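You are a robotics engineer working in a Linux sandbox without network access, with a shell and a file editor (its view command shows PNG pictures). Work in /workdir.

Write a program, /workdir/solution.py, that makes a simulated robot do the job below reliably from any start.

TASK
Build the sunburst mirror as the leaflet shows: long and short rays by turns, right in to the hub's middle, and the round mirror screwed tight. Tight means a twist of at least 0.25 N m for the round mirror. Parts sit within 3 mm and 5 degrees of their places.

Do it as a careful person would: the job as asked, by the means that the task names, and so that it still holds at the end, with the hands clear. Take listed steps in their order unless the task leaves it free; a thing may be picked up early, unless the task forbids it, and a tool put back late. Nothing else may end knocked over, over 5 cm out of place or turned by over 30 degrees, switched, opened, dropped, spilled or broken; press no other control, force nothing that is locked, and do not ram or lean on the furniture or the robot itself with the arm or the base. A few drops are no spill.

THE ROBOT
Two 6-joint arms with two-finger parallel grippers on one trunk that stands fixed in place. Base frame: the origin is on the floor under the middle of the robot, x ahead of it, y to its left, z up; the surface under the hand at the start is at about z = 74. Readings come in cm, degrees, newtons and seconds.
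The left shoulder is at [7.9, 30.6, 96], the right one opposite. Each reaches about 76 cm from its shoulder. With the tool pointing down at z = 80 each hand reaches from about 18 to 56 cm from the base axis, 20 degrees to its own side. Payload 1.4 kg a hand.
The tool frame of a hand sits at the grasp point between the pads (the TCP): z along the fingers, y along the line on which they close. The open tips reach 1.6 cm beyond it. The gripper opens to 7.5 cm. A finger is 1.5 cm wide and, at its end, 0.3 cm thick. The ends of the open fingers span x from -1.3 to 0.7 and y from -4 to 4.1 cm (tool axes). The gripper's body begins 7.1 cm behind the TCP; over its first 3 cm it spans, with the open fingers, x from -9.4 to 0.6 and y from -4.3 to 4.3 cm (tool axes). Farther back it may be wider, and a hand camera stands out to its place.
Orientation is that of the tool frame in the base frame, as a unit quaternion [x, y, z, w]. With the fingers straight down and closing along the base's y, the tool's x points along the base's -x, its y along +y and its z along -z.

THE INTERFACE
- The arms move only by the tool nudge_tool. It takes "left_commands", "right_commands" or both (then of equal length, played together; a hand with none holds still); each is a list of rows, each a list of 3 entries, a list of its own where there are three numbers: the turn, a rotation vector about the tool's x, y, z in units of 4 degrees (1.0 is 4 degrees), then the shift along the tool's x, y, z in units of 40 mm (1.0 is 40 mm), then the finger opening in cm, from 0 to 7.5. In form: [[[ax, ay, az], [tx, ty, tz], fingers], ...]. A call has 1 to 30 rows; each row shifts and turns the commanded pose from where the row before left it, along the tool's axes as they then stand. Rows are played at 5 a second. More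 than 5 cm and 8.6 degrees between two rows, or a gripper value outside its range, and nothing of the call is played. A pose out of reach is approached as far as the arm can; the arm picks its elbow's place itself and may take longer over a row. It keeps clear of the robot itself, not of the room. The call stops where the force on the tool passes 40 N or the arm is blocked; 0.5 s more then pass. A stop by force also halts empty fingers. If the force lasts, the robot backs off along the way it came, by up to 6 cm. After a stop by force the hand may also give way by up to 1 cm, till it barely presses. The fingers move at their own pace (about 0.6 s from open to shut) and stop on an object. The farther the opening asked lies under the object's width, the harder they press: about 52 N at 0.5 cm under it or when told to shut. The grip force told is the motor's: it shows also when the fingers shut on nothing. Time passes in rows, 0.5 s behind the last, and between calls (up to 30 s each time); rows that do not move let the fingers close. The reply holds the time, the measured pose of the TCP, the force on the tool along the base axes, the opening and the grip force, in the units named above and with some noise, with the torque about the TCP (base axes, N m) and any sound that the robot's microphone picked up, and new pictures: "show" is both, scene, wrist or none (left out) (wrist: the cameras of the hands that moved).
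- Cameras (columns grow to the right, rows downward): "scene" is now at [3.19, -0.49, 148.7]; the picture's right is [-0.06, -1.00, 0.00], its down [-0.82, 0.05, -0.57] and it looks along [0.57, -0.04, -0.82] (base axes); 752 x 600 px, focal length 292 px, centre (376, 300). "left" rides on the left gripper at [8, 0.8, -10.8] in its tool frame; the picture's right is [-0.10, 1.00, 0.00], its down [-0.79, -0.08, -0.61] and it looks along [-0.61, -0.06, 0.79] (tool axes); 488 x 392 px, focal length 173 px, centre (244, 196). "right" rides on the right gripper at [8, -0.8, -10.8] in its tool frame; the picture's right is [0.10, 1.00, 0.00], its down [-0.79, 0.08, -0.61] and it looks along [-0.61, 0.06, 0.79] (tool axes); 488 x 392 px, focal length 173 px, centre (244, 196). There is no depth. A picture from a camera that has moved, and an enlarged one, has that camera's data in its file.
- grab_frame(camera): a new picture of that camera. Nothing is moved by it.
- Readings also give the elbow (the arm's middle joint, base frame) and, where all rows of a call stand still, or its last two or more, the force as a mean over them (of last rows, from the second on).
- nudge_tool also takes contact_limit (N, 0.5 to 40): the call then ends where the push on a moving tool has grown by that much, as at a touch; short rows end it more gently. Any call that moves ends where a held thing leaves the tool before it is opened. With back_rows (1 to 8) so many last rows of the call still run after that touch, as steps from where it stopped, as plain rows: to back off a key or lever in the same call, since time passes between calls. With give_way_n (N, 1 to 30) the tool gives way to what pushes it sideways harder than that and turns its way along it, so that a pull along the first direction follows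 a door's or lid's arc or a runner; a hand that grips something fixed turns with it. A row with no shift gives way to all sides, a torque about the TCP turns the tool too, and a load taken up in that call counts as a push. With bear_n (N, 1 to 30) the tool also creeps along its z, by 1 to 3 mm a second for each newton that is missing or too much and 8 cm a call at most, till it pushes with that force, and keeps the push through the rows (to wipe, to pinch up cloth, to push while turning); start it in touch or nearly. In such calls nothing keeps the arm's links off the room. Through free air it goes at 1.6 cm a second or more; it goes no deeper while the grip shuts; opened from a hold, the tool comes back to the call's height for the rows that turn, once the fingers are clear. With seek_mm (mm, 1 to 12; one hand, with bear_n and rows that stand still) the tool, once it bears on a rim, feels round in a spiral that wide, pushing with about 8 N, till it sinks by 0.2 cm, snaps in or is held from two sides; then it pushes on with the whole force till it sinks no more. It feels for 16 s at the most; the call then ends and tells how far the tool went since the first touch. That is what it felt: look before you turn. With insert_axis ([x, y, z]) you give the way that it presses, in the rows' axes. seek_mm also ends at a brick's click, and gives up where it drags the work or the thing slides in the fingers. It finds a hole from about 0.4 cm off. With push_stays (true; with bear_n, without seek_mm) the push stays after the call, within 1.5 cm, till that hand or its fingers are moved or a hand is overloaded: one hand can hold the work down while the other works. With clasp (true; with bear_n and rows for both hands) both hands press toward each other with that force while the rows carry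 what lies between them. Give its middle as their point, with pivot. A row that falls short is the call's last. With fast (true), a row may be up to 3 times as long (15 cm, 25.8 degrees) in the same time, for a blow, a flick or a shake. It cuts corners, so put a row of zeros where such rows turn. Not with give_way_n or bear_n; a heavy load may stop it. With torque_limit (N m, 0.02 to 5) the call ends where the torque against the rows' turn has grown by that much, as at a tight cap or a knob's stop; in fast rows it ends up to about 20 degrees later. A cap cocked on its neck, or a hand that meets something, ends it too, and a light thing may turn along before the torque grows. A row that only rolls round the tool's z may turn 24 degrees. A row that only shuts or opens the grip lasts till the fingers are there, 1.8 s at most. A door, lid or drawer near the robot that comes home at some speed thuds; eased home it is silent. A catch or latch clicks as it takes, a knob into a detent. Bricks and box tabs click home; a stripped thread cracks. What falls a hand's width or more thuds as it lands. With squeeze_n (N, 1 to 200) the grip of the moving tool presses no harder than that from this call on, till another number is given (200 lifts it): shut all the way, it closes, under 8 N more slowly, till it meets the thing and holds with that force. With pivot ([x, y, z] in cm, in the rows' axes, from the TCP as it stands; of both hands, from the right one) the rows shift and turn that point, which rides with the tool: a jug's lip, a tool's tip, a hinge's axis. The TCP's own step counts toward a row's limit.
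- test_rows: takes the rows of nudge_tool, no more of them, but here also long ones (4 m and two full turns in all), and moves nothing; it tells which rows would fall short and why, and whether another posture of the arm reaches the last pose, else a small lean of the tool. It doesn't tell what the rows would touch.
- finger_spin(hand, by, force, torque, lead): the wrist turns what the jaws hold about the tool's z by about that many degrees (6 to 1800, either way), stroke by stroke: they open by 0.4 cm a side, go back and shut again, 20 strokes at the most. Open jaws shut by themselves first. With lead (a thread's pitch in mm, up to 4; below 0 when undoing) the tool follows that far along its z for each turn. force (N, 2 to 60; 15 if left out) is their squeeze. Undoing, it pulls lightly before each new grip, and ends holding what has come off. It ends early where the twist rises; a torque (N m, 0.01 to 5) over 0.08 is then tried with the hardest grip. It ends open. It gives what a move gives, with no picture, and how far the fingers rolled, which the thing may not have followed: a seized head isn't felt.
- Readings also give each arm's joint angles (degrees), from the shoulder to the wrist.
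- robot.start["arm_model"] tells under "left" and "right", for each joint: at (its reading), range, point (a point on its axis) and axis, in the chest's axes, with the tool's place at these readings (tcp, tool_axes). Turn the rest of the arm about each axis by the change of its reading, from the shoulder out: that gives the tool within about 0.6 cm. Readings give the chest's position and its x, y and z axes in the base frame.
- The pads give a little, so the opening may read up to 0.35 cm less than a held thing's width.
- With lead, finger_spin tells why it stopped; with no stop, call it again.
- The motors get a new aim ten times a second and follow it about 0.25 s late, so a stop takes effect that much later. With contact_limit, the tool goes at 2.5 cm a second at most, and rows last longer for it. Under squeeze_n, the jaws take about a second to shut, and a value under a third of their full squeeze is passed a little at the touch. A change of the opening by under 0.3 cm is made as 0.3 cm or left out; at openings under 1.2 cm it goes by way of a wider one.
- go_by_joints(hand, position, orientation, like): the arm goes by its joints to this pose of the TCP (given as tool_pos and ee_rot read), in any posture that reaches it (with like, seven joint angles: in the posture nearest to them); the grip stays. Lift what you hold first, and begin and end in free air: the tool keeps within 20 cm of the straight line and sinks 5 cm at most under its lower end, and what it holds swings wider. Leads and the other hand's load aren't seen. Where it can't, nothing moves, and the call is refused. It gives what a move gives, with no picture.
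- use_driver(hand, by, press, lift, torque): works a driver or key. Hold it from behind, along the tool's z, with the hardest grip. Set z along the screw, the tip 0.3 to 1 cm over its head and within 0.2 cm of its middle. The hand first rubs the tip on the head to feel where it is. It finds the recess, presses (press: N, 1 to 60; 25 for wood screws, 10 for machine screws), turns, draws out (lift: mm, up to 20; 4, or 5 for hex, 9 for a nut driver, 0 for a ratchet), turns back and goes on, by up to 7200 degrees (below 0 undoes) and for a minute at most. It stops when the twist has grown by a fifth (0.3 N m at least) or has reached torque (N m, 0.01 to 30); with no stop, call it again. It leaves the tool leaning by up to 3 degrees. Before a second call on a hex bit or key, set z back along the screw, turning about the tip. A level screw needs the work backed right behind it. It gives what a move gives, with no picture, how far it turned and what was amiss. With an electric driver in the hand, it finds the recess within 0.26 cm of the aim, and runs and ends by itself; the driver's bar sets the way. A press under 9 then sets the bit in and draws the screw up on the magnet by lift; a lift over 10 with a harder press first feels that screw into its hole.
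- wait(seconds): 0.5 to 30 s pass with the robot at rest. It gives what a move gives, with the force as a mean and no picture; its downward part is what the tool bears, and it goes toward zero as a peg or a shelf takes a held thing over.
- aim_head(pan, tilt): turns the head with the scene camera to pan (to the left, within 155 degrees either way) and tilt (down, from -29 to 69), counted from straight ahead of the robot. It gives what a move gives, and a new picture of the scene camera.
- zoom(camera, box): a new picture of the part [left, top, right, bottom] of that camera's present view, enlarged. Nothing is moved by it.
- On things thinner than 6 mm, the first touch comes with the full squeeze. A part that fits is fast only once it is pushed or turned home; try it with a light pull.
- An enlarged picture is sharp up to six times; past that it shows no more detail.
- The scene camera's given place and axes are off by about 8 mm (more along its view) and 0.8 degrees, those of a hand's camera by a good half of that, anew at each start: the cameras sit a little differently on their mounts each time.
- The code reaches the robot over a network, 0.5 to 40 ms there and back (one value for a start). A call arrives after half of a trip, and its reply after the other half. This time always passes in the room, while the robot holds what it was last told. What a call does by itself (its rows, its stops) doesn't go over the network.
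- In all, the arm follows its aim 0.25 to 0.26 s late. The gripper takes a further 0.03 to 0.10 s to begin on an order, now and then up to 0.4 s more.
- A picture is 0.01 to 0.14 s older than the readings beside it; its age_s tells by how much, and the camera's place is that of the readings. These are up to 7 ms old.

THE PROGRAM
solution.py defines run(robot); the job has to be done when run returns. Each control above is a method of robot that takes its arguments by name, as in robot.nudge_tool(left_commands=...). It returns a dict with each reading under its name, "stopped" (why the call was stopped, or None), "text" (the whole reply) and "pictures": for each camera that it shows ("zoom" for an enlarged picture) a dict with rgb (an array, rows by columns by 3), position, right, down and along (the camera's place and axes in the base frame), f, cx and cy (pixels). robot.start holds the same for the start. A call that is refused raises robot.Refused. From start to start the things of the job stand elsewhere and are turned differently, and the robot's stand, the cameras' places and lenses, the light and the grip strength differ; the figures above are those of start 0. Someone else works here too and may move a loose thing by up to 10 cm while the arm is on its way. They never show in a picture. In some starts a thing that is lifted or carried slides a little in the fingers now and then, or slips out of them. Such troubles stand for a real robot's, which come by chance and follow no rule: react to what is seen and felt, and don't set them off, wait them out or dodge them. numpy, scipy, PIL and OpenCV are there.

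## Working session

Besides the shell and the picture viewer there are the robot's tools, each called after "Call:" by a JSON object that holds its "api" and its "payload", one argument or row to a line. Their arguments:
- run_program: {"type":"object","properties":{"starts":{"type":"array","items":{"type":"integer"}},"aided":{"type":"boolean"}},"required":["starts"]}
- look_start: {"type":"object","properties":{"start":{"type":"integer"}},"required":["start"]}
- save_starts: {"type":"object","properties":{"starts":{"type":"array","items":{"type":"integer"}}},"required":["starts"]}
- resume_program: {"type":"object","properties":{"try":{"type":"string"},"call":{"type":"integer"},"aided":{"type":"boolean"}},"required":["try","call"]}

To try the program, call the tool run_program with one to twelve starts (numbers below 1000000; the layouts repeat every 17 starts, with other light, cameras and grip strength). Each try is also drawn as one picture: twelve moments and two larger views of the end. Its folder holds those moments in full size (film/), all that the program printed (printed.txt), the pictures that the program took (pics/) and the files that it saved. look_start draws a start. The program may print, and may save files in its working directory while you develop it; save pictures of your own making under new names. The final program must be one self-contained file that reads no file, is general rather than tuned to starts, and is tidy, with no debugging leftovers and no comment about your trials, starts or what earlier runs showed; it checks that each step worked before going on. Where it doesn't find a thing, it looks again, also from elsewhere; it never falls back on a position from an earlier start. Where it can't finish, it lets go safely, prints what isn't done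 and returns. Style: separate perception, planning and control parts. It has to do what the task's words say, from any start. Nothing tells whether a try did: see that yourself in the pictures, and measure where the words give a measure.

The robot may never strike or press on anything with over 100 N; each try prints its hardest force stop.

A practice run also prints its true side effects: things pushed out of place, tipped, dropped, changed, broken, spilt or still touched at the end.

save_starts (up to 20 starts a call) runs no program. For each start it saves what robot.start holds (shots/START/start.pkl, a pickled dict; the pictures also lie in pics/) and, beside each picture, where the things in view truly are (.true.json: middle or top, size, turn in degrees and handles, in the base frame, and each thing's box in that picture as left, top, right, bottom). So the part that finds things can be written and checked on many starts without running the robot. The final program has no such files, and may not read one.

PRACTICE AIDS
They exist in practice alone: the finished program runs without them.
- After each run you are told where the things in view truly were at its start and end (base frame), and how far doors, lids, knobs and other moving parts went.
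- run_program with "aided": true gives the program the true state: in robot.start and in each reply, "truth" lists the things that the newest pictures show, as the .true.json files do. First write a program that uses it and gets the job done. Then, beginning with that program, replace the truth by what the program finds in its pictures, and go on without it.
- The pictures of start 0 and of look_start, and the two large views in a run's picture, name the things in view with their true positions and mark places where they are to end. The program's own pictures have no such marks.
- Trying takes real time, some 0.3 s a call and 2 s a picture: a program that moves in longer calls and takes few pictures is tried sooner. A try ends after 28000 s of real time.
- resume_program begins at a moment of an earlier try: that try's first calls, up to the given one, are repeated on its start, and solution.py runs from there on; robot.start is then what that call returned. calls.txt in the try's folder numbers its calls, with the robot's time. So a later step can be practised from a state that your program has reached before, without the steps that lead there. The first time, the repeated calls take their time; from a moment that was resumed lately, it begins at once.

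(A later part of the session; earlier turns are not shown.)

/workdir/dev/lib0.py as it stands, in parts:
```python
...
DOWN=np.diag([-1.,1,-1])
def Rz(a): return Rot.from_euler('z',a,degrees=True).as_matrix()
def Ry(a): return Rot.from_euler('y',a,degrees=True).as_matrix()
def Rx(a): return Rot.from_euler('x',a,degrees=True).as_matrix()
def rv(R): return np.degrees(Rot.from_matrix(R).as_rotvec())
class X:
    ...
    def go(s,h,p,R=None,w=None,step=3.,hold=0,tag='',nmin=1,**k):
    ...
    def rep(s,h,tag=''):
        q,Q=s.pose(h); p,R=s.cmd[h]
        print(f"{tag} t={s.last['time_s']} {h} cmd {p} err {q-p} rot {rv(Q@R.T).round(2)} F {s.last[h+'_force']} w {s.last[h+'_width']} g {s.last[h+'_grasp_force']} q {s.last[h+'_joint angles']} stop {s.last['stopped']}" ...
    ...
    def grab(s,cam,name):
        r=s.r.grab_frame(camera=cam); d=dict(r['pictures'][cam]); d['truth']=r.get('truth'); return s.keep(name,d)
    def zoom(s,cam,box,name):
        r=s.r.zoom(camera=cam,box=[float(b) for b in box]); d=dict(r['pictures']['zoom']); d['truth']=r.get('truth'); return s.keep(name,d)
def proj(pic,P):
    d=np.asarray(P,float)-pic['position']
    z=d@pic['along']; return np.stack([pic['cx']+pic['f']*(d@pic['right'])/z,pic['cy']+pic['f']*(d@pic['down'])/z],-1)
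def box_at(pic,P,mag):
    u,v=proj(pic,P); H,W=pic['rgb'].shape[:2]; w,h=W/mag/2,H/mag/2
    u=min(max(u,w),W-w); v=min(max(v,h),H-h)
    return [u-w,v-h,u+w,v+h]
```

```bash
cd /workdir; cat > dev/mont.py <<'EOF'
import sys
from PIL import Image
def mont(out,files,cols,scale=1.0):
    ims=[Image.open(f).convert('RGB') for f in files]
    ims=[i.resize((int(i.width*scale),int(i.height*scale)),Image.LANCZOS) if scale!=1 else i for i in ims]
    w=max(i.width for i in ims);h=max(i.height for i in ims)
    W=Image.new('RGB',(w*cols,h*((len(ims)+cols-1)//cols)))
    for k,i in enumerate(ims): W.paste(i,((k%cols)*w,(k//cols)*h))
    W.save(out)
if __name__=='__main__':
    mont('/tmp/a.png',sys.argv[3:],int(sys.argv[1]),float(sys.argv[2]))
EOF
cd runs/004*; python3 ../../dev/mont.py 3 1 h0.png h0z.png h1.png h1z.png h2.png h3.png h4.png h5.png; cat calls.txt | head -8 | cut -c1-200
```

```text
1 0.1 s zoom
2 2.0 s nudge_tool
3 3.3 s nudge_tool
4 5.8 s wait
5 5.8 s grab_frame
6 5.8 s zoom
7 7.2 s nudge_tool
8 7.2 s grab_frame
```

View /tmp/a.png

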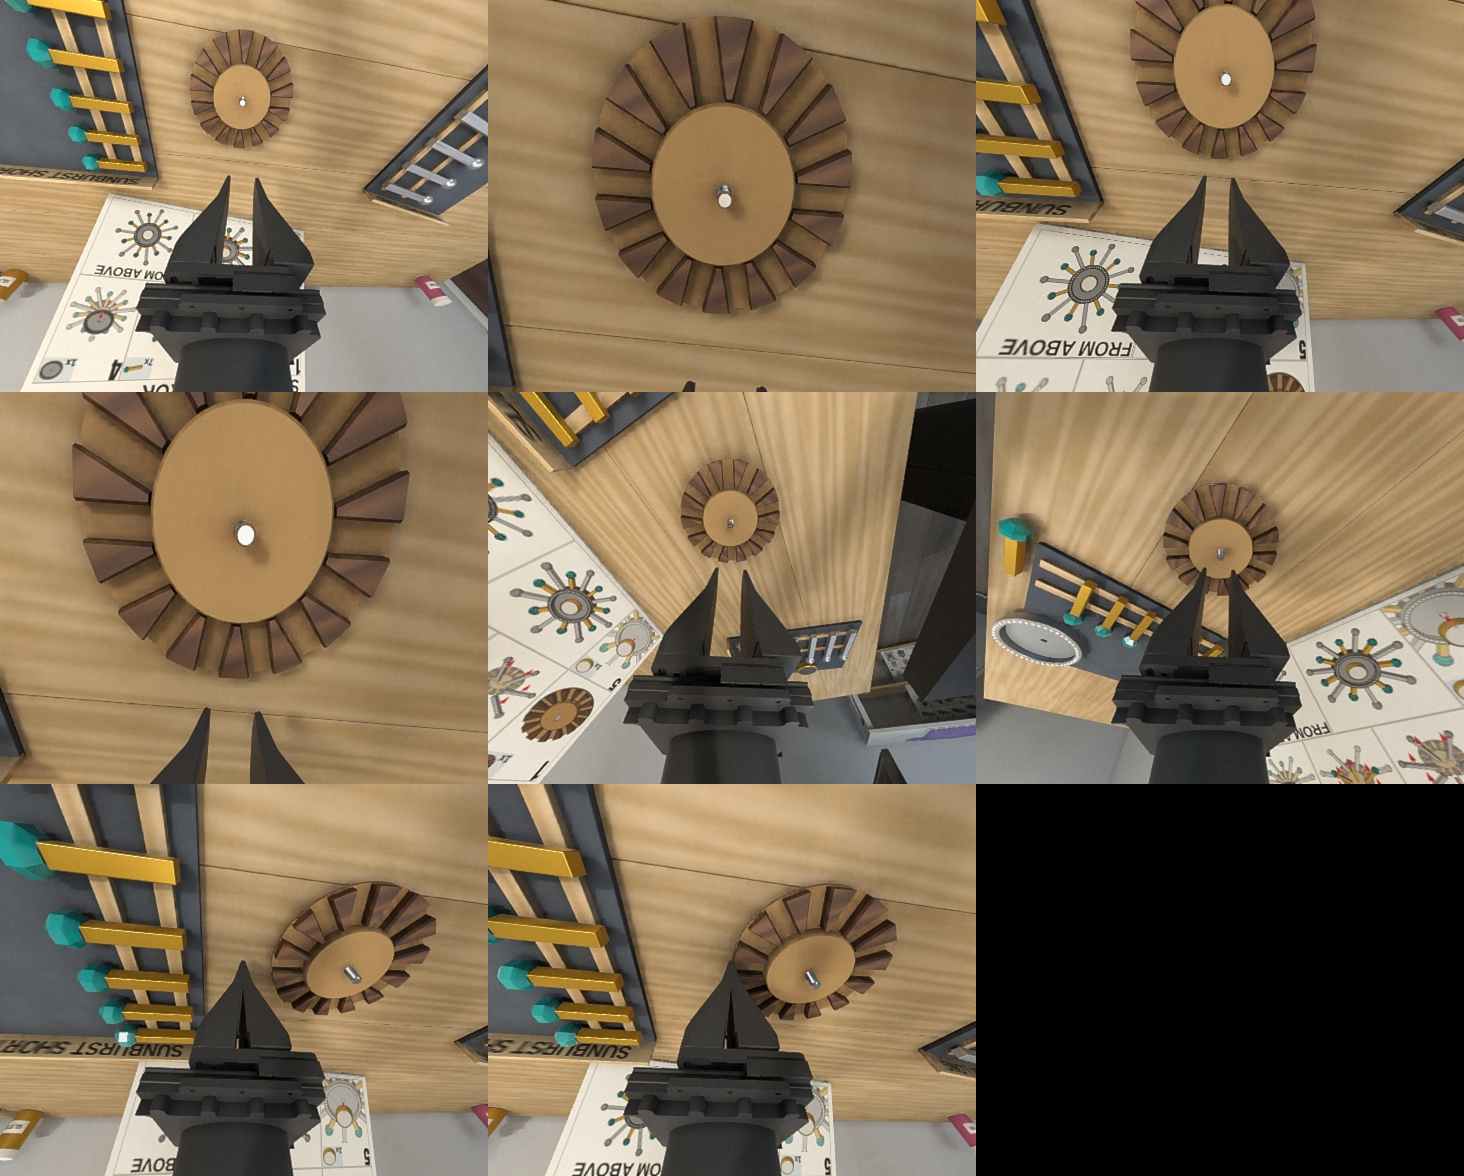

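```bash
cd /workdir; cat > dev/e2.py <<'EOF'
def run(robot):
    x=X(robot)
    hub=np.array([42.0,-12.9,75.])
    h='right'
    def shots(name,P,mags=(2,)):
        p=x.grab(h,name)
        for k,(Q,m) in enumerate(zip(P,mags)): x.zoom(h,box_at(p,Q,m),f'{name}z{k}')
    x.go(h,[48,-12.9,84],DOWN,w=1.2); shots('a',[hub,hub+[5,0,0],hub+[0,5,0]],[2,6,6])
    x.go(h,[40,-25,80],Rz(-60)@DOWN); shots('b',[hub],[3])
    x.go(h,[42,-21,79],Rz(90)@DOWN); shots('c',[hub,hub+[0,-5,0],hub+[0,0,1]],[3,6,6])
    x.go(h,[36,-31.4,82],Rz(-90)@DOWN); shots('d',[[36,-31.4,76],[36,-28,76]],[3,6])
    x.go(h,[36,-43,82],Rz(-60)@DOWN)
    x.go(h,[35,-45,82],DOWN); shots('e',[[28.7,-45.8,75.5],[28.7,-45.8,75.5]],[1.5,6])
    x.go(h,[31,-40,79.5],Rz(-100)@DOWN); shots('f',[[28.7,-45.8,75.5]],[2])
    x.go(h,[25,-50,100],DOWN)
    h='left'
    x.go(h,[37,27,82],Rz(77)@DOWN,w=1.2); shots('g',[[36.8,25.4,76],[35.5,20,76]],[2.5,6])
    x.go(h,[44,39,82],DOWN); shots('i',[[37.5,39,76]],[3])
    x.go(h,[33,39,80],DOWN); shots('j',[[37.5,39,76]],[3])
    x.go(h,[20,55,100],DOWN)
    p=x.grab('scene','s')
    for n,P in dict(hub=hub,mir=[37.5,39,76],plate=[28.7,-45.8,75.5],lr=[36.8,25.4,76],sr=[36,-31.4,76]).items(): x.zoom('scene',box_at(p,P,6),'s_'+n)
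EOF
cat dev/lib0.py dev/e2.py > solution.py
```

```text
(no output)
```

Call:
{"api": "run_program", "payload": {
  "starts": [0]
}}

```text
start 0: the program ran to its end; ended at 36 s after 43 calls; force stops 0; side effects: none; picture: runs/005_start0/film.png
truly, at the start (base frame, cm): slotted hub middle [42.0, -12.9, 75.6], turned 119.0 degrees; long ray middle [28.3, 27.4, 76.0], turned 77.0 degrees; short ray middle [23.0, -28.4, 75.0], turned 88.0 degrees; long ray middle [32.6, 26.4, 76.0], turned 77.0 degrees; short ray middle [31.6, -31.4, 76.0], turned -90.0 degrees; long ray middle [36.8, 25.4, 76.0], turned 77.0 degrees; short ray middle [36.0, -31.4, 76.0], turned -90.0 degrees; long ray middle [41.0, 24.4, 76.0], turned 77.0 degrees; short ray middle [40.3, -31.4, 76.0], turned -90.0 degrees; long ray middle [45.3, 23.5, 76.0], turned 77.0 degrees; short ray middle [44.7, -31.4, 76.0], turned -90.0 degrees; long ray middle [49.5, 22.5, 76.0], turned 77.0 degrees; short ray middle [49.0, -31.4, 76.0], turned -90.0 degrees; long ray middle [53.7, 21.5, 76.0], turned 77.0 degrees; short ray middle [53.4, -31.4, 76.0], turned -90.0 degrees; pearl rimmed plate middle [28.7, -45.8, 75.5], turned 2.0 degrees
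truly, at the end (base frame, cm): slotted hub middle [42.0, -12.9, 75.6], turned 119.0 degrees; long ray middle [28.3, 27.4, 76.0], turned 77.0 degrees; short ray middle [23.0, -28.4, 75.0], turned 88.0 degrees; long ray middle [32.6, 26.4, 76.0], turned 77.0 degrees; short ray middle [31.6, -31.4, 76.0], turned -90.0 degrees; long ray middle [36.8, 25.4, 76.0], turned 77.0 degrees; short ray middle [36.0, -31.4, 76.0], turned -90.0 degrees; long ray middle [41.0, 24.4, 76.0], turned 77.0 degrees; short ray middle [40.3, -31.4, 76.0], turned -90.0 degrees; long ray middle [45.3, 23.5, 76.0], turned 77.0 degrees; short ray middle [44.7, -31.4, 76.0], turned -90.0 degrees; long ray middle [49.5, 22.5, 76.0], turned 77.0 degrees; short ray middle [49.0, -31.4, 76.0], turned -90.0 degrees; long ray middle [53.7, 21.5, 76.0], turned 77.0 degrees; short ray middle [53.4, -31.4, 76.0], turned -90.0 degrees; pearl rimmed plate middle [28.7, -45.8, 75.5], turned 2.0 degrees
 t=2.4 right cmd [ 48.  -12.9  84. ] err [-0.12  0.04  0.5 ] rot [ 1.03 -0.46  0.69] F [-5.1, -2.0, 0.5] w 1.23 g 0.0 q [20.1, 56.1, 0.0, 52.6, 70.5, 89.2, 19.4] stop None
 t=4.7 right cmd [ 40. -25.  80.] err [-0.57  0.21 -0.56] rot [0.34 2.19 1.85] F [2.9, 0.1, -0.9] w 1.23 g 0.1 q [2.2, 32.8, 0.0, 107.1, 42.3, 89.6, 60.4] stop None
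 t=9.7 right cmd [ 42. -21.  79.] err [-0.25 -0.14 -0.47] rot [ 0.    1.3  -2.27] F [2.0, 0.6, -0.1] w 1.23 g 0.1 q [20.0, 37.5, 0.0, 101.1, 42.6, 89.5, -67.7] stop None
 t=15.5 right cmd [ 36.  -31.4  82. ] err [-0.21  0.26 -0.31] rot [0.32 1.3  2.27] F [2.9, -0.4, -1.0] w 1.23 g 0.1 q [-10.5, 19.7, 0.0, 121.1, 40.7, 89.9, 77.2] stop None
 t=17.0 right cmd [ 36. -43.  82.] err [0.33 0.14 0.42] rot [-0.62 -0.84 -2.42] F [-1.3, 1.4, 0.4] w 1.23 g 0.0 q [-27.3, 27.8, 0.0, 106.6, 44.5, 90.2, 35.1] stop None
 t=19.4 right cmd [ 35. -45.  82.] err [ 0.24 -0.14  0.41] rot [-0.46 -0.46 -1.95] F [-0.4, 0.0, 0.0] w 1.23 g 0.1 q [-24.3, 29.2, 0.0, 104.5, 45.8, 90.2, -22.3] stop None
 t=22.9 right cmd [ 31.  -40.   79.5] err [-0.37  0.18 -0.24] rot [0.52 1.34 2.3 ] F [2.1, -1.0, -0.2] w 1.23 g 0.0 q [-30.4, 18.9, 0.0, 129.4, 33.1, 90.2, 67.3] stop None
 t=26.5 right cmd [ 25. -50. 100.] err [ 0.19  0.06 -0.85] rot [ 0.11  1.03 -1.72] F [0.9, -0.3, -1.7] w 1.23 g 0.1 q [-40.1, 9.0, 0.0, 92.5, 79.4, 90.5, -38.4] stop None
 t=29.2 left cmd [37. 27. 82.] err [-0.06  0.18  0.6 ] rot [ 0.03 -0.41 -2.11] F [0.5, 0.2, 0.8] w 1.19 g 0.0 q [-2.5, 20.1, 0.0, 117.8, 41.7, 90.1, 72.4] stop None
 t=31.9 left cmd [44. 39. 82.] err [ 0.1  -0.21  0.42] rot [ 0.57 -1.15  2.06] F [-3.8, -0.9, 0.8] w 1.19 g 0.1 q [-11.8, 41.4, 0.0, 84.0, 53.4, 90.2, -9.7] stop None
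 t=33.3 left cmd [33. 39. 80.] err [-0.69 -0.38 -0.49] rot [-0.34  2.52  0.69] F [2.0, -0.1, -0.8] w 1.19 g 0.1 q [-15.6, 26.4, 0.0, 117.7, 38.4, 90.3, -14.9] stop None
 t=35.8 left cmd [ 20.  55. 100.] err [0.13 0.29 0.17] rot [ 1.83 -0.8   1.26] F [-0.6, -2.0, -0.5] w 1.19 g 0.0 q [-53.6, 7.6, 0.0, 91.5, 79.0, 90.5, -52.3] stop None
```

```bash
cd /workdir/runs/005*; python3 ../../dev/mont.py 4 1 az0.png az1.png az2.png bz0.png cz0.png cz1.png cz2.png dz0.png dz1.png ez0.png ez1.png gz0.png gz1.png iz0.png jz0.png j.png
```

```text
(no output)
```

View /tmp/a.png

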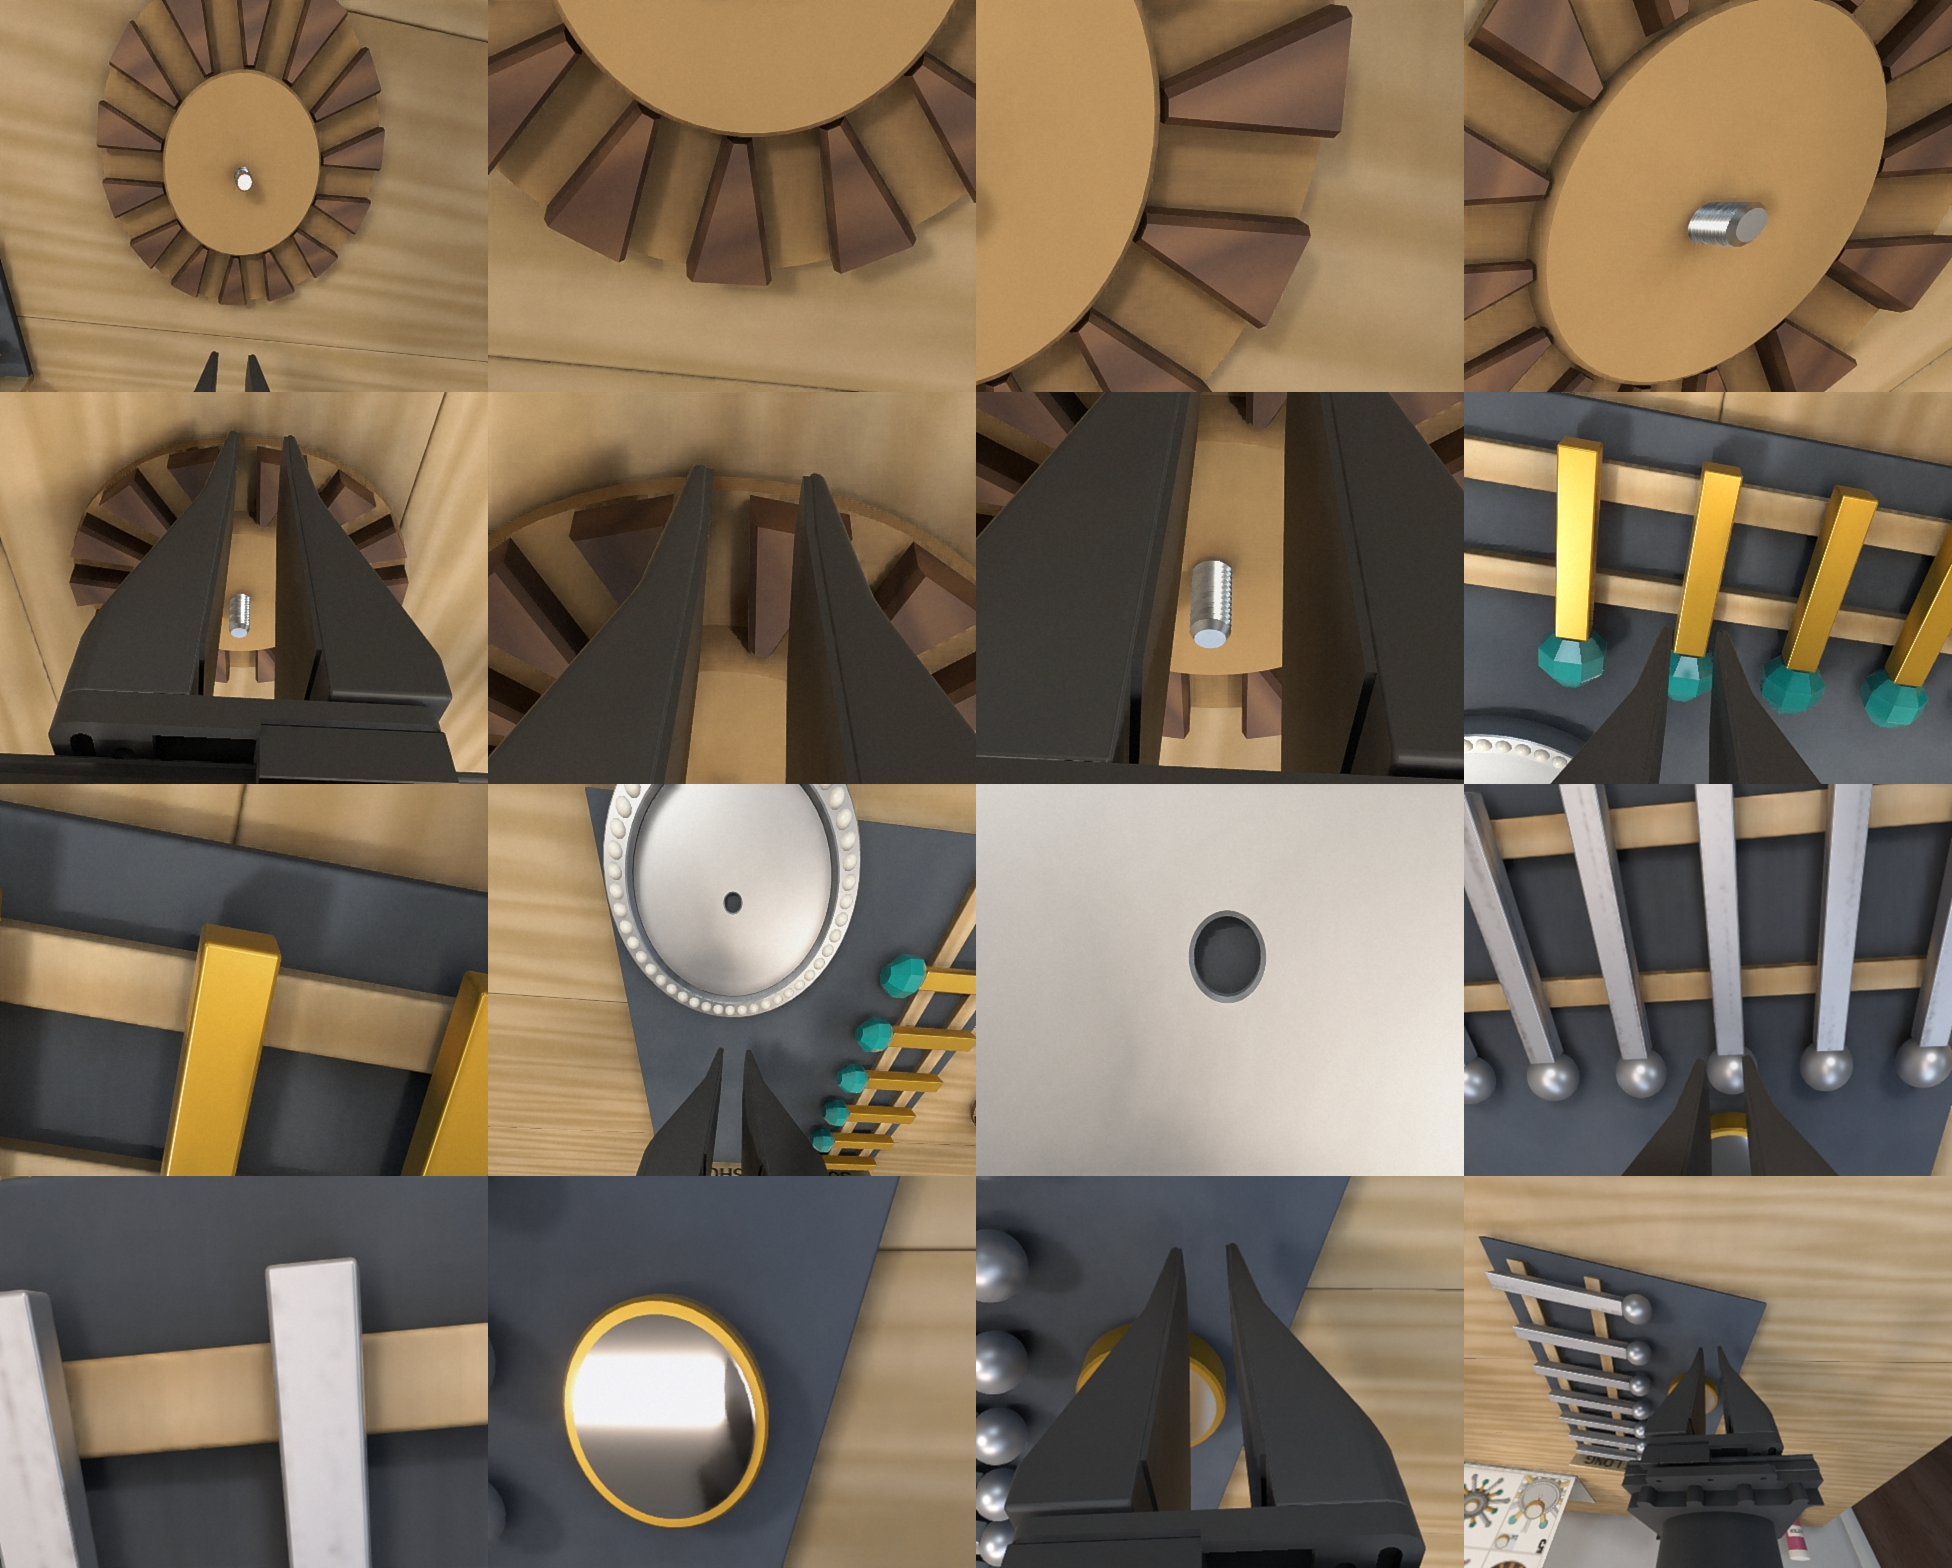

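```bash
cd /workdir/dev; cat > meas_hub.py <<'EOF'
import sys,glob; from lib0 import *
from scipy.optimize import least_squares
from scipy.ndimage import map_coordinates, gaussian_filter
from scipy.spatial import ConvexHull
def L(n): return pickle.load(open(glob.glob('../runs/'+n+'.pkl')[0],'rb'))
groups=[['005*/az0','005*/az1','005*/az2'],['005*/bz0'],['004*/h0z'],['004*/h1z'],['005*/s_hub'],['004*/h4'],['004*/h2']]
G=[[L(n) for n in g] for g in groups]
names='h0 ht w c cz r0 r1 rb hb rs hs R'.split()
g0=np.array([0.6,1.6,0.63,0.15,0.15,3.7,6.7,3.6,1.8,0.3,3.3,6.8])
A=np.pi/14
def tooth(g):
    h0,ht,w,c,cz,r0,r1=g[:7]; V=[]
    for z,ww in((h0,w),(ht-cz,w),(ht,w+c)):
        for r,s in((r0,-1),(r1,-1),(r1,1),(r0,1)):
            V.append([r,s*max(r*np.tan(A)-ww/np.cos(A),0.01),z])
    return np.array(V)
faces=[[0,3,2,1],[8,9,10,11]]+[[o+i,o+(i+1)%4,o+4+(i+1)%4,o+4+i] for o in(0,4) for i in range(4)]
E={}
for fi,f in enumerate(faces):
    for i in range(4): E.setdefault(tuple(sorted((f[i],f[(i+1)%4]))),[]).append(fi)
def samples(g,C):
    V0=tooth(g); out=[]
    for k in range(14):
        V=V0@Rz(k*360/14).T; cen=V.mean(0)
        N=[]
        for f in faces:
            n=np.cross(V[f[2]]-V[f[0]],V[f[3]]-V[f[1]]); n/=np.linalg.norm(n); n*=np.sign(n@(V[f].mean(0)-cen)); N.append(n)
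        vis=[N[i]@(C-V[f[0]])>0 for i,f in enumerate(faces)]
        for (a,b),(f1,f2) in E.items():
            ln=np.linalg.norm(V[a]-V[b])
            if ln<0.8: continue
            if vis[f1]!=vis[f2]: pol=1
            elif vis[f1] and a>=8 and b>=8 and ln>2.5: pol=-1
            else: continue
            for t in np.linspace(.2,.8,5): out.append((k,a,b,t,pol))
    return np.array(out)
def pts(g,S):
    V0=tooth(g); k=S[:,0]*2*A; a=V0[S[:,1].astype(int)]; b=V0[S[:,2].astype(int)]
    def rot(P): return np.stack([P[:,0]*np.cos(k)-P[:,1]*np.sin(k),P[:,0]*np.sin(k)+P[:,1]*np.cos(k),P[:,2]],1)
    return rot(a+(b-a)*S[:,3:4]),rot(b-a),rot(np.tile(V0[8:].mean(0),(len(k),1)))
def W(x,P): return P@Rot.from_rotvec(x[3:]).as_matrix().T+x[:3]
def circ(r,z,n): t=np.arange(n)*2*np.pi/n; return np.stack([r*np.cos(t),r*np.sin(t),0*t+z],1),np.stack([-np.sin(t),np.cos(t),0*t],1)
def feat(p): return np.log(p['rgb'].astype(float)@[.2,.7,.1]+5)
def init(p):
    im=cv2.GaussianBlur(p['rgb'].astype(np.float32),(0,0),1.5)+3; T=np.clip(np.log(im[...,0]*im[...,2]/im[...,1]**2),-.2,.1)*(im[...,0]>1.2*im[...,2])-.2*(im[...,0]<=1.2*im[...,2])
    k=np.arange(14)*2*A; best=(-9,)
    rr=np.array([4.6,5.4,6.2])[:,None]
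    for yaw in np.radians(np.arange(0,25.7,2)):
      a=np.stack([rr*np.cos(k+yaw),rr*np.sin(k+yaw),1.6+0*rr*k],-1).reshape(-1,3); b=np.stack([rr*np.cos(k+yaw+A),rr*np.sin(k+yaw+A),1.6+0*rr*k],-1).reshape(-1,3)
      for dz in(-1.5,-.75,0,.75,1.5):
        o=np.array([[42+i,-12.9+j,74+dz] for i in np.arange(-2.5,2.6,.2) for j in np.arange(-2.5,2.6,.2)])
        def s(P): u=proj(p,o[:,None]+P); return map_coordinates(T,[u[...,1],u[...,0]],order=0,cval=-.1).mean(1)
        v=s(a)-s(b); i=v.argmax()
        if v[i]>best[0]: best=(v[i],np.r_[o[i],0,0,yaw])
    return best[1]
X0=np.array([init(g[0]) for g in G]); g=g0.copy()
for it,rng in enumerate([.4,.3,.2,.2,.15,.1,.1,.08,.06,.06,.06,.05]):
    M=[]
    for gi,grp in enumerate(G):
        x=X0[gi]; C=Rot.from_rotvec(x[3:]).inv().apply(grp[0]['position']-x[:3]); S=samples(g,C)
        for p in grp:
            F=gaussian_filter(feat(p),.6)
            def allp(g,S=S):
                P,T,I=pts(g,S); c1,t1=circ(g[7],g[8],60)
                return np.r_[P,c1],np.r_[T,t1],np.r_[I,c1*[0,0,1]]
            P,T,I=allp(g); pol=np.r_[S[:,4],-np.ones(60)]
            u=proj(p,W(x,P)); t=proj(p,W(x,P+.01*T))-u; n=t[:,::-1]*[1,-1]; n/=np.linalg.norm(n,axis=1)[:,None]; n*=np.sign(((u-proj(p,W(x,I)))*n).sum(1))[:,None]
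            r=max(1.5,rng*p['f']/np.linalg.norm(C)); s=np.arange(-r-.5,r+.6,.25); q=u[:,None]+n[:,None]*s[:,None]
            v=map_coordinates(F,[q[...,1]-.5,q[...,0]-.5],order=3,cval=np.nan) if 0 else map_coordinates(F,[q[...,1]-.5,q[...,0]-.5],order=3,mode='nearest')
            d=(v[:,4:]-v[:,:-4])*pol[:,None]; i=d.argmax(1); H,Wd=F.shape
            ok=(d.max(1)>.04)&(i>0)&(i<d.shape[1]-1)&(u[:,0]>5)&(u[:,1]>5)&(u[:,0]<Wd-5)&(u[:,1]<H-5)
            M.append((gi,p,allp,ok,u+n*s[2:-2][i][:,None],n))
    free=it>2
    def res(z):
        gg=z[:12] if free else g; R=[(z[:12]-g0)*1.0]
        for gi,p,allp,ok,m,n in M:
            R.append(((proj(p,W(z[12+6*gi:18+6*gi],allp(gg)[0]))-m)*n).sum(1)[ok])
        R.append([(z[6]-6.75)*1000,(z[1]-1.6)*100]); return np.concatenate(R)
    r=least_squares(res,np.r_[g,X0.ravel()],loss='cauchy',f_scale=max(.4,rng*8),max_nfev=8); X0=r.x[12:].reshape(-1,6)
    if free: g=r.x[:12]
    print(it,np.median(abs(r.fun)).round(3),dict(zip(names,g.round(3).tolist())))
for x in X0: print(x[:3],np.degrees(x[3:]))
fs=[]
for k,(gi,p,allp,ok,m,n) in enumerate(M):
    im=cv2.resize(p['rgb'],None,fx=2,fy=2,interpolation=cv2.INTER_CUBIC); x=X0[gi]
    for P,col in((allp(g)[0],(0,255,0)),(circ(g[9],g[10],20)[0],(255,0,0)),(circ(g[11],g[0],90)[0],(0,0,255)),(circ(g[11],0,90)[0],(255,0,255))):
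        for u in proj(p,W(x,P)): cv2.circle(im,tuple(np.round((u*2-.5)*16).astype(int)),16,col,-1,cv2.LINE_AA,4)
    cv2.imwrite(f'/tmp/o{k}.png',im[...,::-1])
pickle.dump((g,X0),open('/tmp/hubfit.pkl','wb'))
EOF
time python3 meas_hub.py; python3 -c "
from PIL import Image
Image.open('/tmp/o6.png').crop((264,208,1240,992)).save('/tmp/o6.png')"; python3 mont.py 2 .8 /tmp/o1.png /tmp/o2.png /tmp/o3.png /tmp/o6.png
```

```text
0 1.309 {'h0': 0.6, 'ht': 1.6, 'w': 0.63, 'c': 0.15, 'cz': 0.15, 'r0': 3.7, 'r1': 6.7, 'rb': 3.6, 'hb': 1.8, 'rs': 0.3, 'hs': 3.3, 'R': 6.8}
1 0.661 {'h0': 0.6, 'ht': 1.6, 'w': 0.63, 'c': 0.15, 'cz': 0.15, 'r0': 3.7, 'r1': 6.7, 'rb': 3.6, 'hb': 1.8, 'rs': 0.3, 'hs': 3.3, 'R': 6.8}
2 0.493 {'h0': 0.6, 'ht': 1.6, 'w': 0.63, 'c': 0.15, 'cz': 0.15, 'r0': 3.7, 'r1': 6.7, 'rb': 3.6, 'hb': 1.8, 'rs': 0.3, 'hs': 3.3, 'R': 6.8}
3 0.335 {'h0': -1.519, 'ht': 1.613, 'w': 2.146, 'c': 0.348, 'cz': 0.463, 'r0': 12.41, 'r1': 22.129, 'rb': 12.131, 'hb': 2.583, 'rs': 0.3, 'hs': 3.3, 'R': 6.8}
4 0.23 {'h0': -2.662, 'ht': 0.09, 'w': 2.15, 'c': 0.36, 'cz': 0.453, 'r0': 12.554, 'r1': 22.328, 'rb': 12.283, 'hb': 0.994, 'rs': 0.3, 'hs': 3.3, 'R': 6.8}
5 0.221 {'h0': -2.658, 'ht': 0.22, 'w': 2.151, 'c': 0.358, 'cz': 0.469, 'r0': 12.62, 'r1': 22.293, 'rb': 12.262, 'hb': 1.092, 'rs': 0.3, 'hs': 3.3, 'R': 6.8}
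6 0.242 {'h0': -2.659, 'ht': 0.213, 'w': 2.152, 'c': 0.361, 'cz': 0.465, 'r0': 12.65, 'r1': 22.281, 'rb': 12.277, 'hb': 1.105, 'rs': 0.3, 'hs': 3.3, 'R': 6.8}
7 0.23 {'h0': -1.596, 'ht': 1.286, 'w': 2.134, 'c': 0.361, 'cz': 0.481, 'r0': 12.621, 'r1': 22.135, 'rb': 12.171, 'hb': 2.142, 'rs': 0.3, 'hs': 3.3, 'R': 6.8}
8 0.236 {'h0': -0.559, 'ht': 1.696, 'w': 1.663, 'c': 0.278, 'cz': 0.381, 'r0': 9.877, 'r1': 17.24, 'rb': 9.464, 'hb': 2.317, 'rs': 0.3, 'hs': 3.3, 'R': 6.8}
9 0.236 {'h0': -0.055, 'ht': 1.722, 'w': 1.307, 'c': 0.219, 'cz': 0.293, 'r0': 7.84, 'r1': 13.548, 'rb': 7.42, 'hb': 2.18, 'rs': 0.3, 'hs': 3.3, 'R': 6.8}
10 0.234 {'h0': -0.033, 'ht': 1.601, 'w': 1.199, 'c': 0.202, 'cz': 0.272, 'r0': 7.229, 'r1': 12.439, 'rb': 6.798, 'hb': 1.984, 'rs': 0.3, 'hs': 3.3, 'R': 6.8}
11 0.239 {'h0': 0.184, 'ht': 1.6, 'w': 1.041, 'c': 0.176, 'cz': 0.24, 'r0': 6.287, 'r1': 10.801, 'rb': 5.9, 'hb': 1.923, 'rs': 0.3, 'hs': 3.3, 'R': 6.8}
[ 43.172 -12.519  62.182] [-1.656  1.077  2.051]
[47.369 -9.629 62.863] [ 2.469 -1.863  3.773]
[ 44.316 -13.005  58.333] [-1.64   1.001  2.035]
[ 42.406 -12.656  64.486] [-1.702  1.11   2.012]
[ 67.771 -20.072  29.502] [-0.364 -0.69   3.514]
[47.31 -6.84 65.69] [-1.526  1.321  1.932]
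[43.912 -9.335 59.171] [-1.002  0.148  2.373]
real	0m8.952s
user	0m13.195s
sys	0m0.124s
```

View /tmp/a.png

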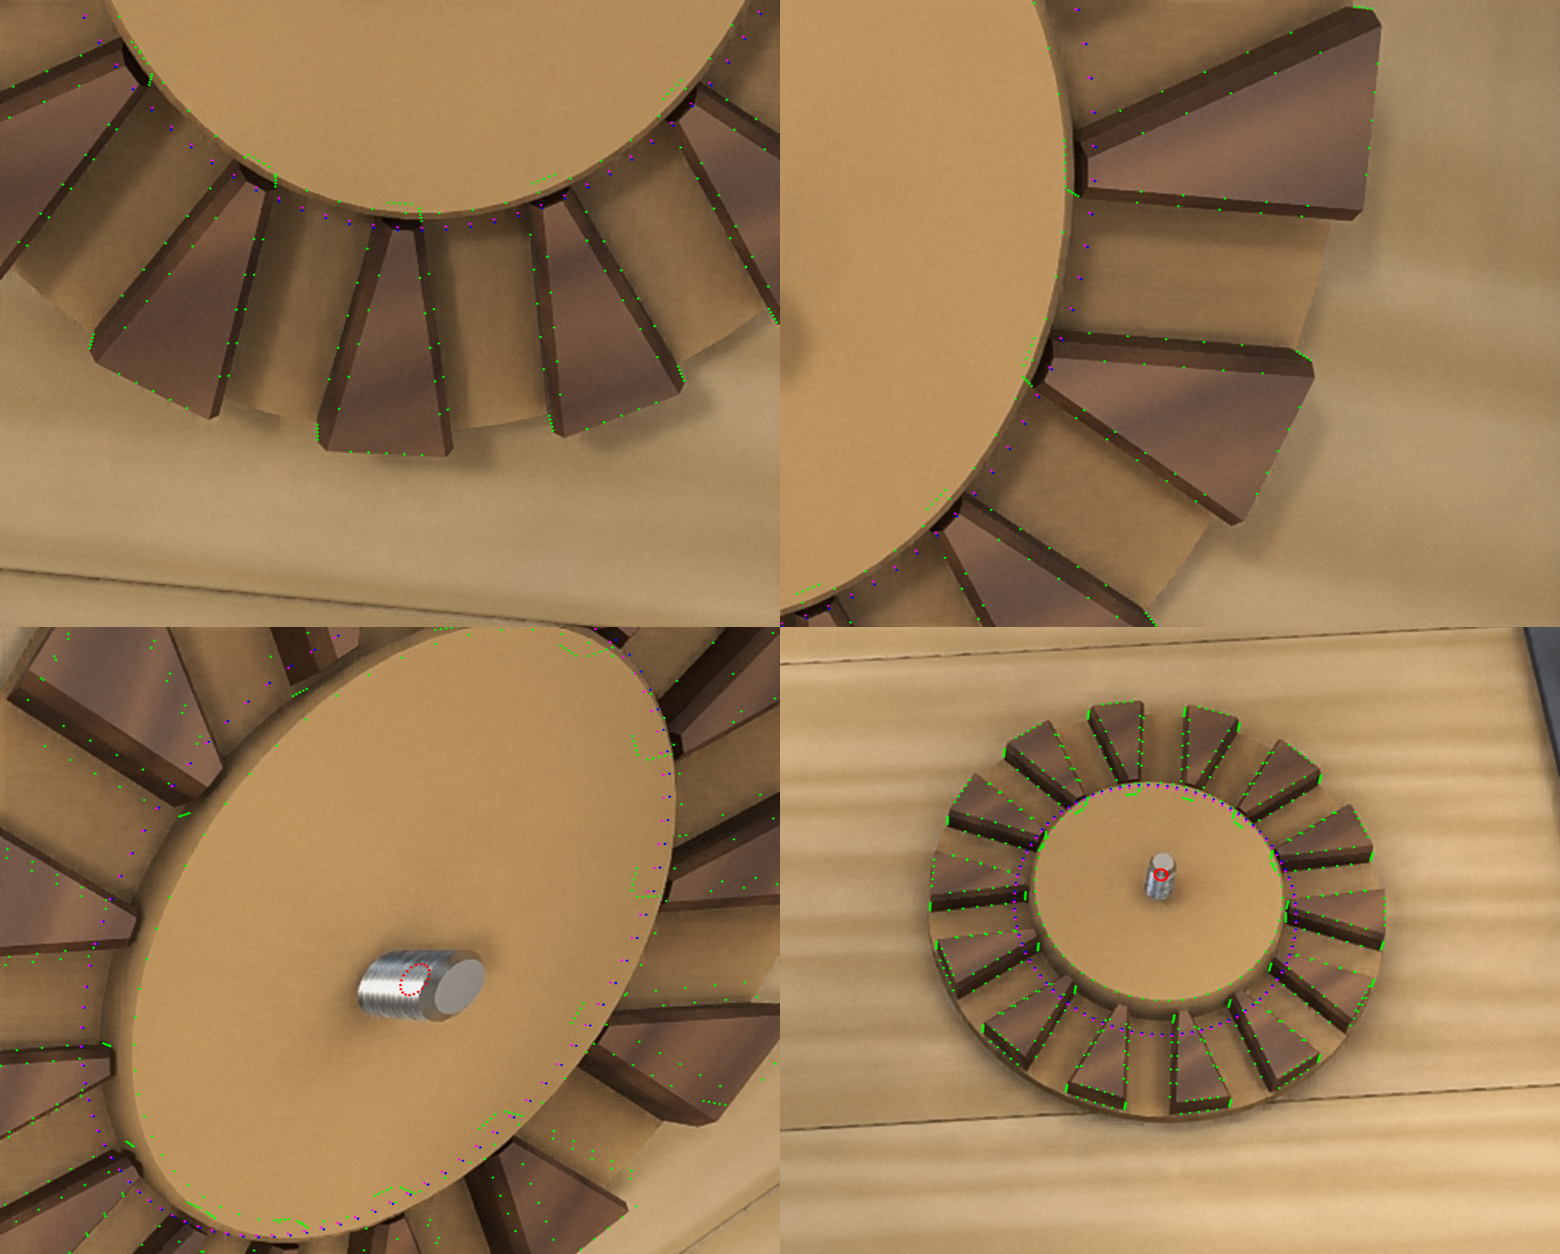

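```bash
cd /workdir/dev; python3 - <<'EOF'
s=open('meas_hub.py').read()
s=s.replace("g0=np.array([0.6,1.6,0.63,0.15,0.15,3.7,6.7,3.6,1.8,0.3,3.3,6.8])","g0=np.array([0.6,1.5,0.645,0.11,0.15,3.9,6.7,3.66,1.7,0.29,3.3,6.8])")
s=s.replace("gg=z[:12] if free else g;","gg=z[:12].copy() if free else g; gg[6]=6.7; gg[0]=0.6;").replace("R.append([(z[6]-6.75)*1000,(z[1]-1.6)*100]); ","").replace("if free: g=r.x[:12]","if free: g=r.x[:12].copy(); g[6]=6.7; g[0]=0.6")
s=s.replace("['005*/bz0'],","").replace("    print(it,","    if it>9: print(it,")
open('meas_hub.py','w').write(s)
EOF
python3 meas_hub.py; python3 -c "
from PIL import Image
Image.open('/tmp/o5.png').crop((480,380,1020,860)).resize((1080,960),Image.BICUBIC).save('/tmp/o5.png')
Image.open('/tmp/o6.png').crop((520,160,900,480)).resize((1140,960),Image.BICUBIC).save('/tmp/o6.png')"; python3 mont.py 2 .8 /tmp/o5.png /tmp/o6.png
```

```text
10 0.233 {'h0': 0.6, 'ht': 1.439, 'w': 0.637, 'c': 0.116, 'cz': 0.172, 'r0': 3.897, 'r1': 6.7, 'rb': 3.657, 'hb': 1.66, 'rs': 0.29, 'hs': 3.3, 'R': 6.8}
11 0.229 {'h0': 0.6, 'ht': 1.439, 'w': 0.638, 'c': 0.116, 'cz': 0.169, 'r0': 3.902, 'r1': 6.7, 'rb': 3.656, 'hb': 1.661, 'rs': 0.29, 'hs': 3.3, 'R': 6.8}
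[ 41.863 -13.065  74.328] [-1.545  1.076  2.029]
[ 41.776 -13.423  74.249] [-1.751  1.14   2.017]
[ 42.012 -13.015  74.313] [-1.651  1.02   2.009]
[ 43.149 -12.612  74.493] [-0.299 -0.489  3.509]
[ 42.309 -13.162  73.753] [-1.613  1.405  1.96 ]
[ 41.895 -13.484  74.41 ] [-1.389  0.288  2.382]
```

View /tmp/a.png

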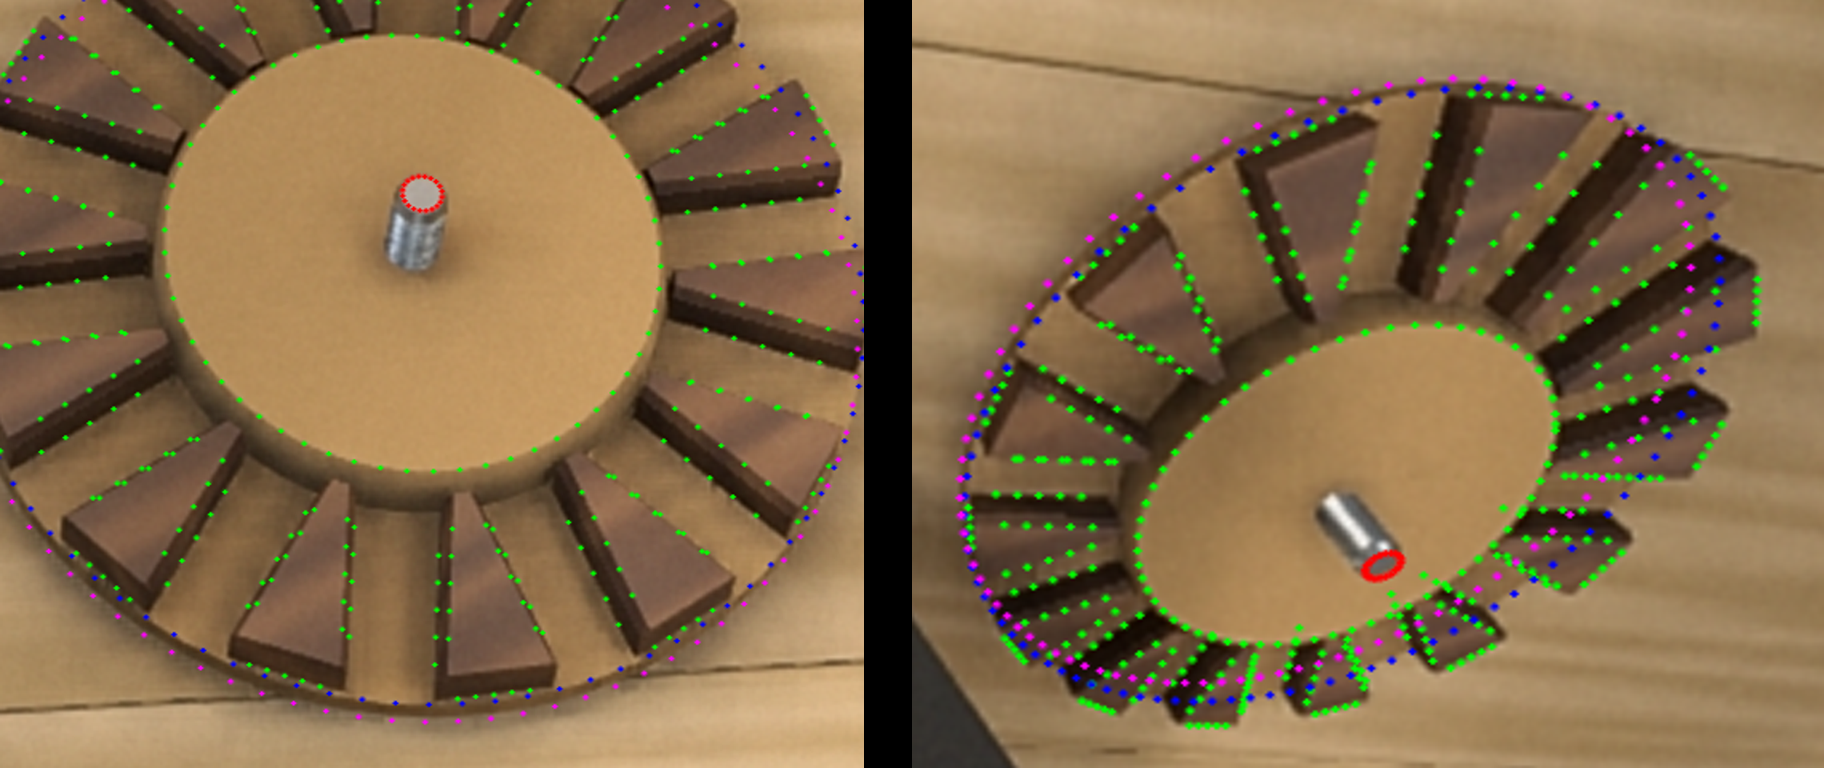

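```bash
cd /workdir; cat > dev/kin1.py <<'EOF'
REF=np.array([[0.,0,1],[0,1,0],[-1,0,0]])
L1,L2,DEL,L3=26.4,math.hypot(24.5,6),math.degrees(math.atan2(6,24.5)),7.4
OFF=np.array([4.395,0,16.625])
def base(h): return np.array([6.,30 if h=='left' else -30,96])
def sd(a): return math.sin(math.radians(a))
def cd(a): return math.cos(math.radians(a))
def fk(h,q,elbow=False):
    a2,a3,a4=q[1],q[1]+q[2]-DEL,q[1]+q[2]+q[3]; Z=Rz(q[0])
    E=np.array([2+L1*sd(a2),0,L1*cd(a2)]); W=E+[L2*sd(a3)+L3*sd(a4),0,L2*cd(a3)+L3*cd(a4)]
    R=Z@Ry(a4-90)@Rz(q[4])@Rx(q[5])@REF
    p=base(h)+Z@W+R@OFF
    return (p,R,base(h)+Z@E) if elbow else (p,R)
def ik(h,p,R):
    W=p-R@OFF-base(h); psi=math.degrees(math.atan2(W[1],W[0]))
    a,s5,s6=Rot.from_matrix(Rz(-psi)@R@REF.T).as_euler('YZX',degrees=True); a4=(a+90)%360
    r=math.hypot(W[0],W[1])-2-L3*sd(a4); z=W[2]-L3*cd(a4); c=(r*r+z*z-L1*L1-L2*L2)/(2*L1*L2)
    if abs(c)>1: return None
    e=math.degrees(math.acos(c)); q2=math.degrees(math.atan2(r,z)-math.atan2(L2*sd(e),L1+L2*cd(e)))
    return np.array([psi,q2,e+DEL,a4-q2-e-DEL,s5,s6])
def qraw(h,r):
    a=r[h+'_joint angles']; s=1 if h=='right' else -1
    return np.array([s*a[0],a[1],a[3],a[4],-s*(a[5]-90),s*a[6]])
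def qread(h,r):
    q0=qraw(h,r); p=np.array(r[h+'_tool_pos']); R=Rot.from_quat(r[h+'_ee_rot']).as_matrix(); E=np.array(r[h+'_elbow'])
    def res(q):
        a,B,e=fk(h,q,True); return np.r_[(q-q0)/.03,(a-p)/.01,rv(B@R.T)/.04,(e-E)/.01]
    f=res(q0); J=np.array([res(q0+.01*e)-f for e in np.eye(6)]).T/.01
    return q0-np.linalg.lstsq(J,f,rcond=None)[0]
def play(x,h,qs,w=None,**k):
    rows=[]; p0,R0=x.cmd[h]
    if w is not None: x.w[h]=w
    for q in qs:
        p,R=fk(h,q); rows.append([list(rv(R0.T@R)/4),list(R0.T@(p-p0)/4),x.w[h]]); p0,R0=p,R
    x.last=x.r.nudge_tool(**{h+'_commands':rows},**k); x.cmd[h]=(p0,R0); return qread(h,x.last)
def joints(x,h,p,R):
    x.last=x.r.go_by_joints(hand=h,position=list(p),orientation=list(Rot.from_matrix(R).as_quat())); x.cmd[h]=(np.array(p,float),R); x.rep(h,'gbj')
EOF
cat > dev/e3.py <<'EOF'
def run(robot):
    x=X(robot); h='right'; D={}; rng=np.random.default_rng(0)
    p=np.array([42,-10,86.]); joints(x,h,p,Rz(30)@DOWN); print(x.last['text'][-300:])
    q0=ik(h,p,Rz(30)@DOWN)
    log=[]
    for s in np.r_[np.arange(0,2.5,.15),np.arange(2.5,-2.5,-.15),np.arange(-2.5,2.5,.15)]:
        d=s*np.array([.5,.6,-.8,1,1,1]); log.append(np.r_[d,play(x,h,[q0+d])-q0])
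    D['ramp']=np.array(log)
    log=[]
    for i in range(60):
        d=rng.uniform(-1,1,6)*[1,1.2,1.5,2,2,2]; a=play(x,h,[q0+d])-q0; b=play(x,h,[q0+d])-q0 if i<15 else a; log.append(np.r_[d,a,b])
    D['rand']=np.array(log)
    pickle.dump(D,open('D.pkl','wb'))
EOF
cat dev/lib0.py dev/kin1.py dev/e3.py > solution.py; python3 -c "import matplotlib; print(matplotlib.__version__)"
```

```text
Traceback (most recent call last):
  File "<string>", line 1, in <module>
    import matplotlib; print(matplotlib.__version__)
    ^^^^^^^^^^^^^^^^^
ModuleNotFoundError: No module named 'matplotlib'
```

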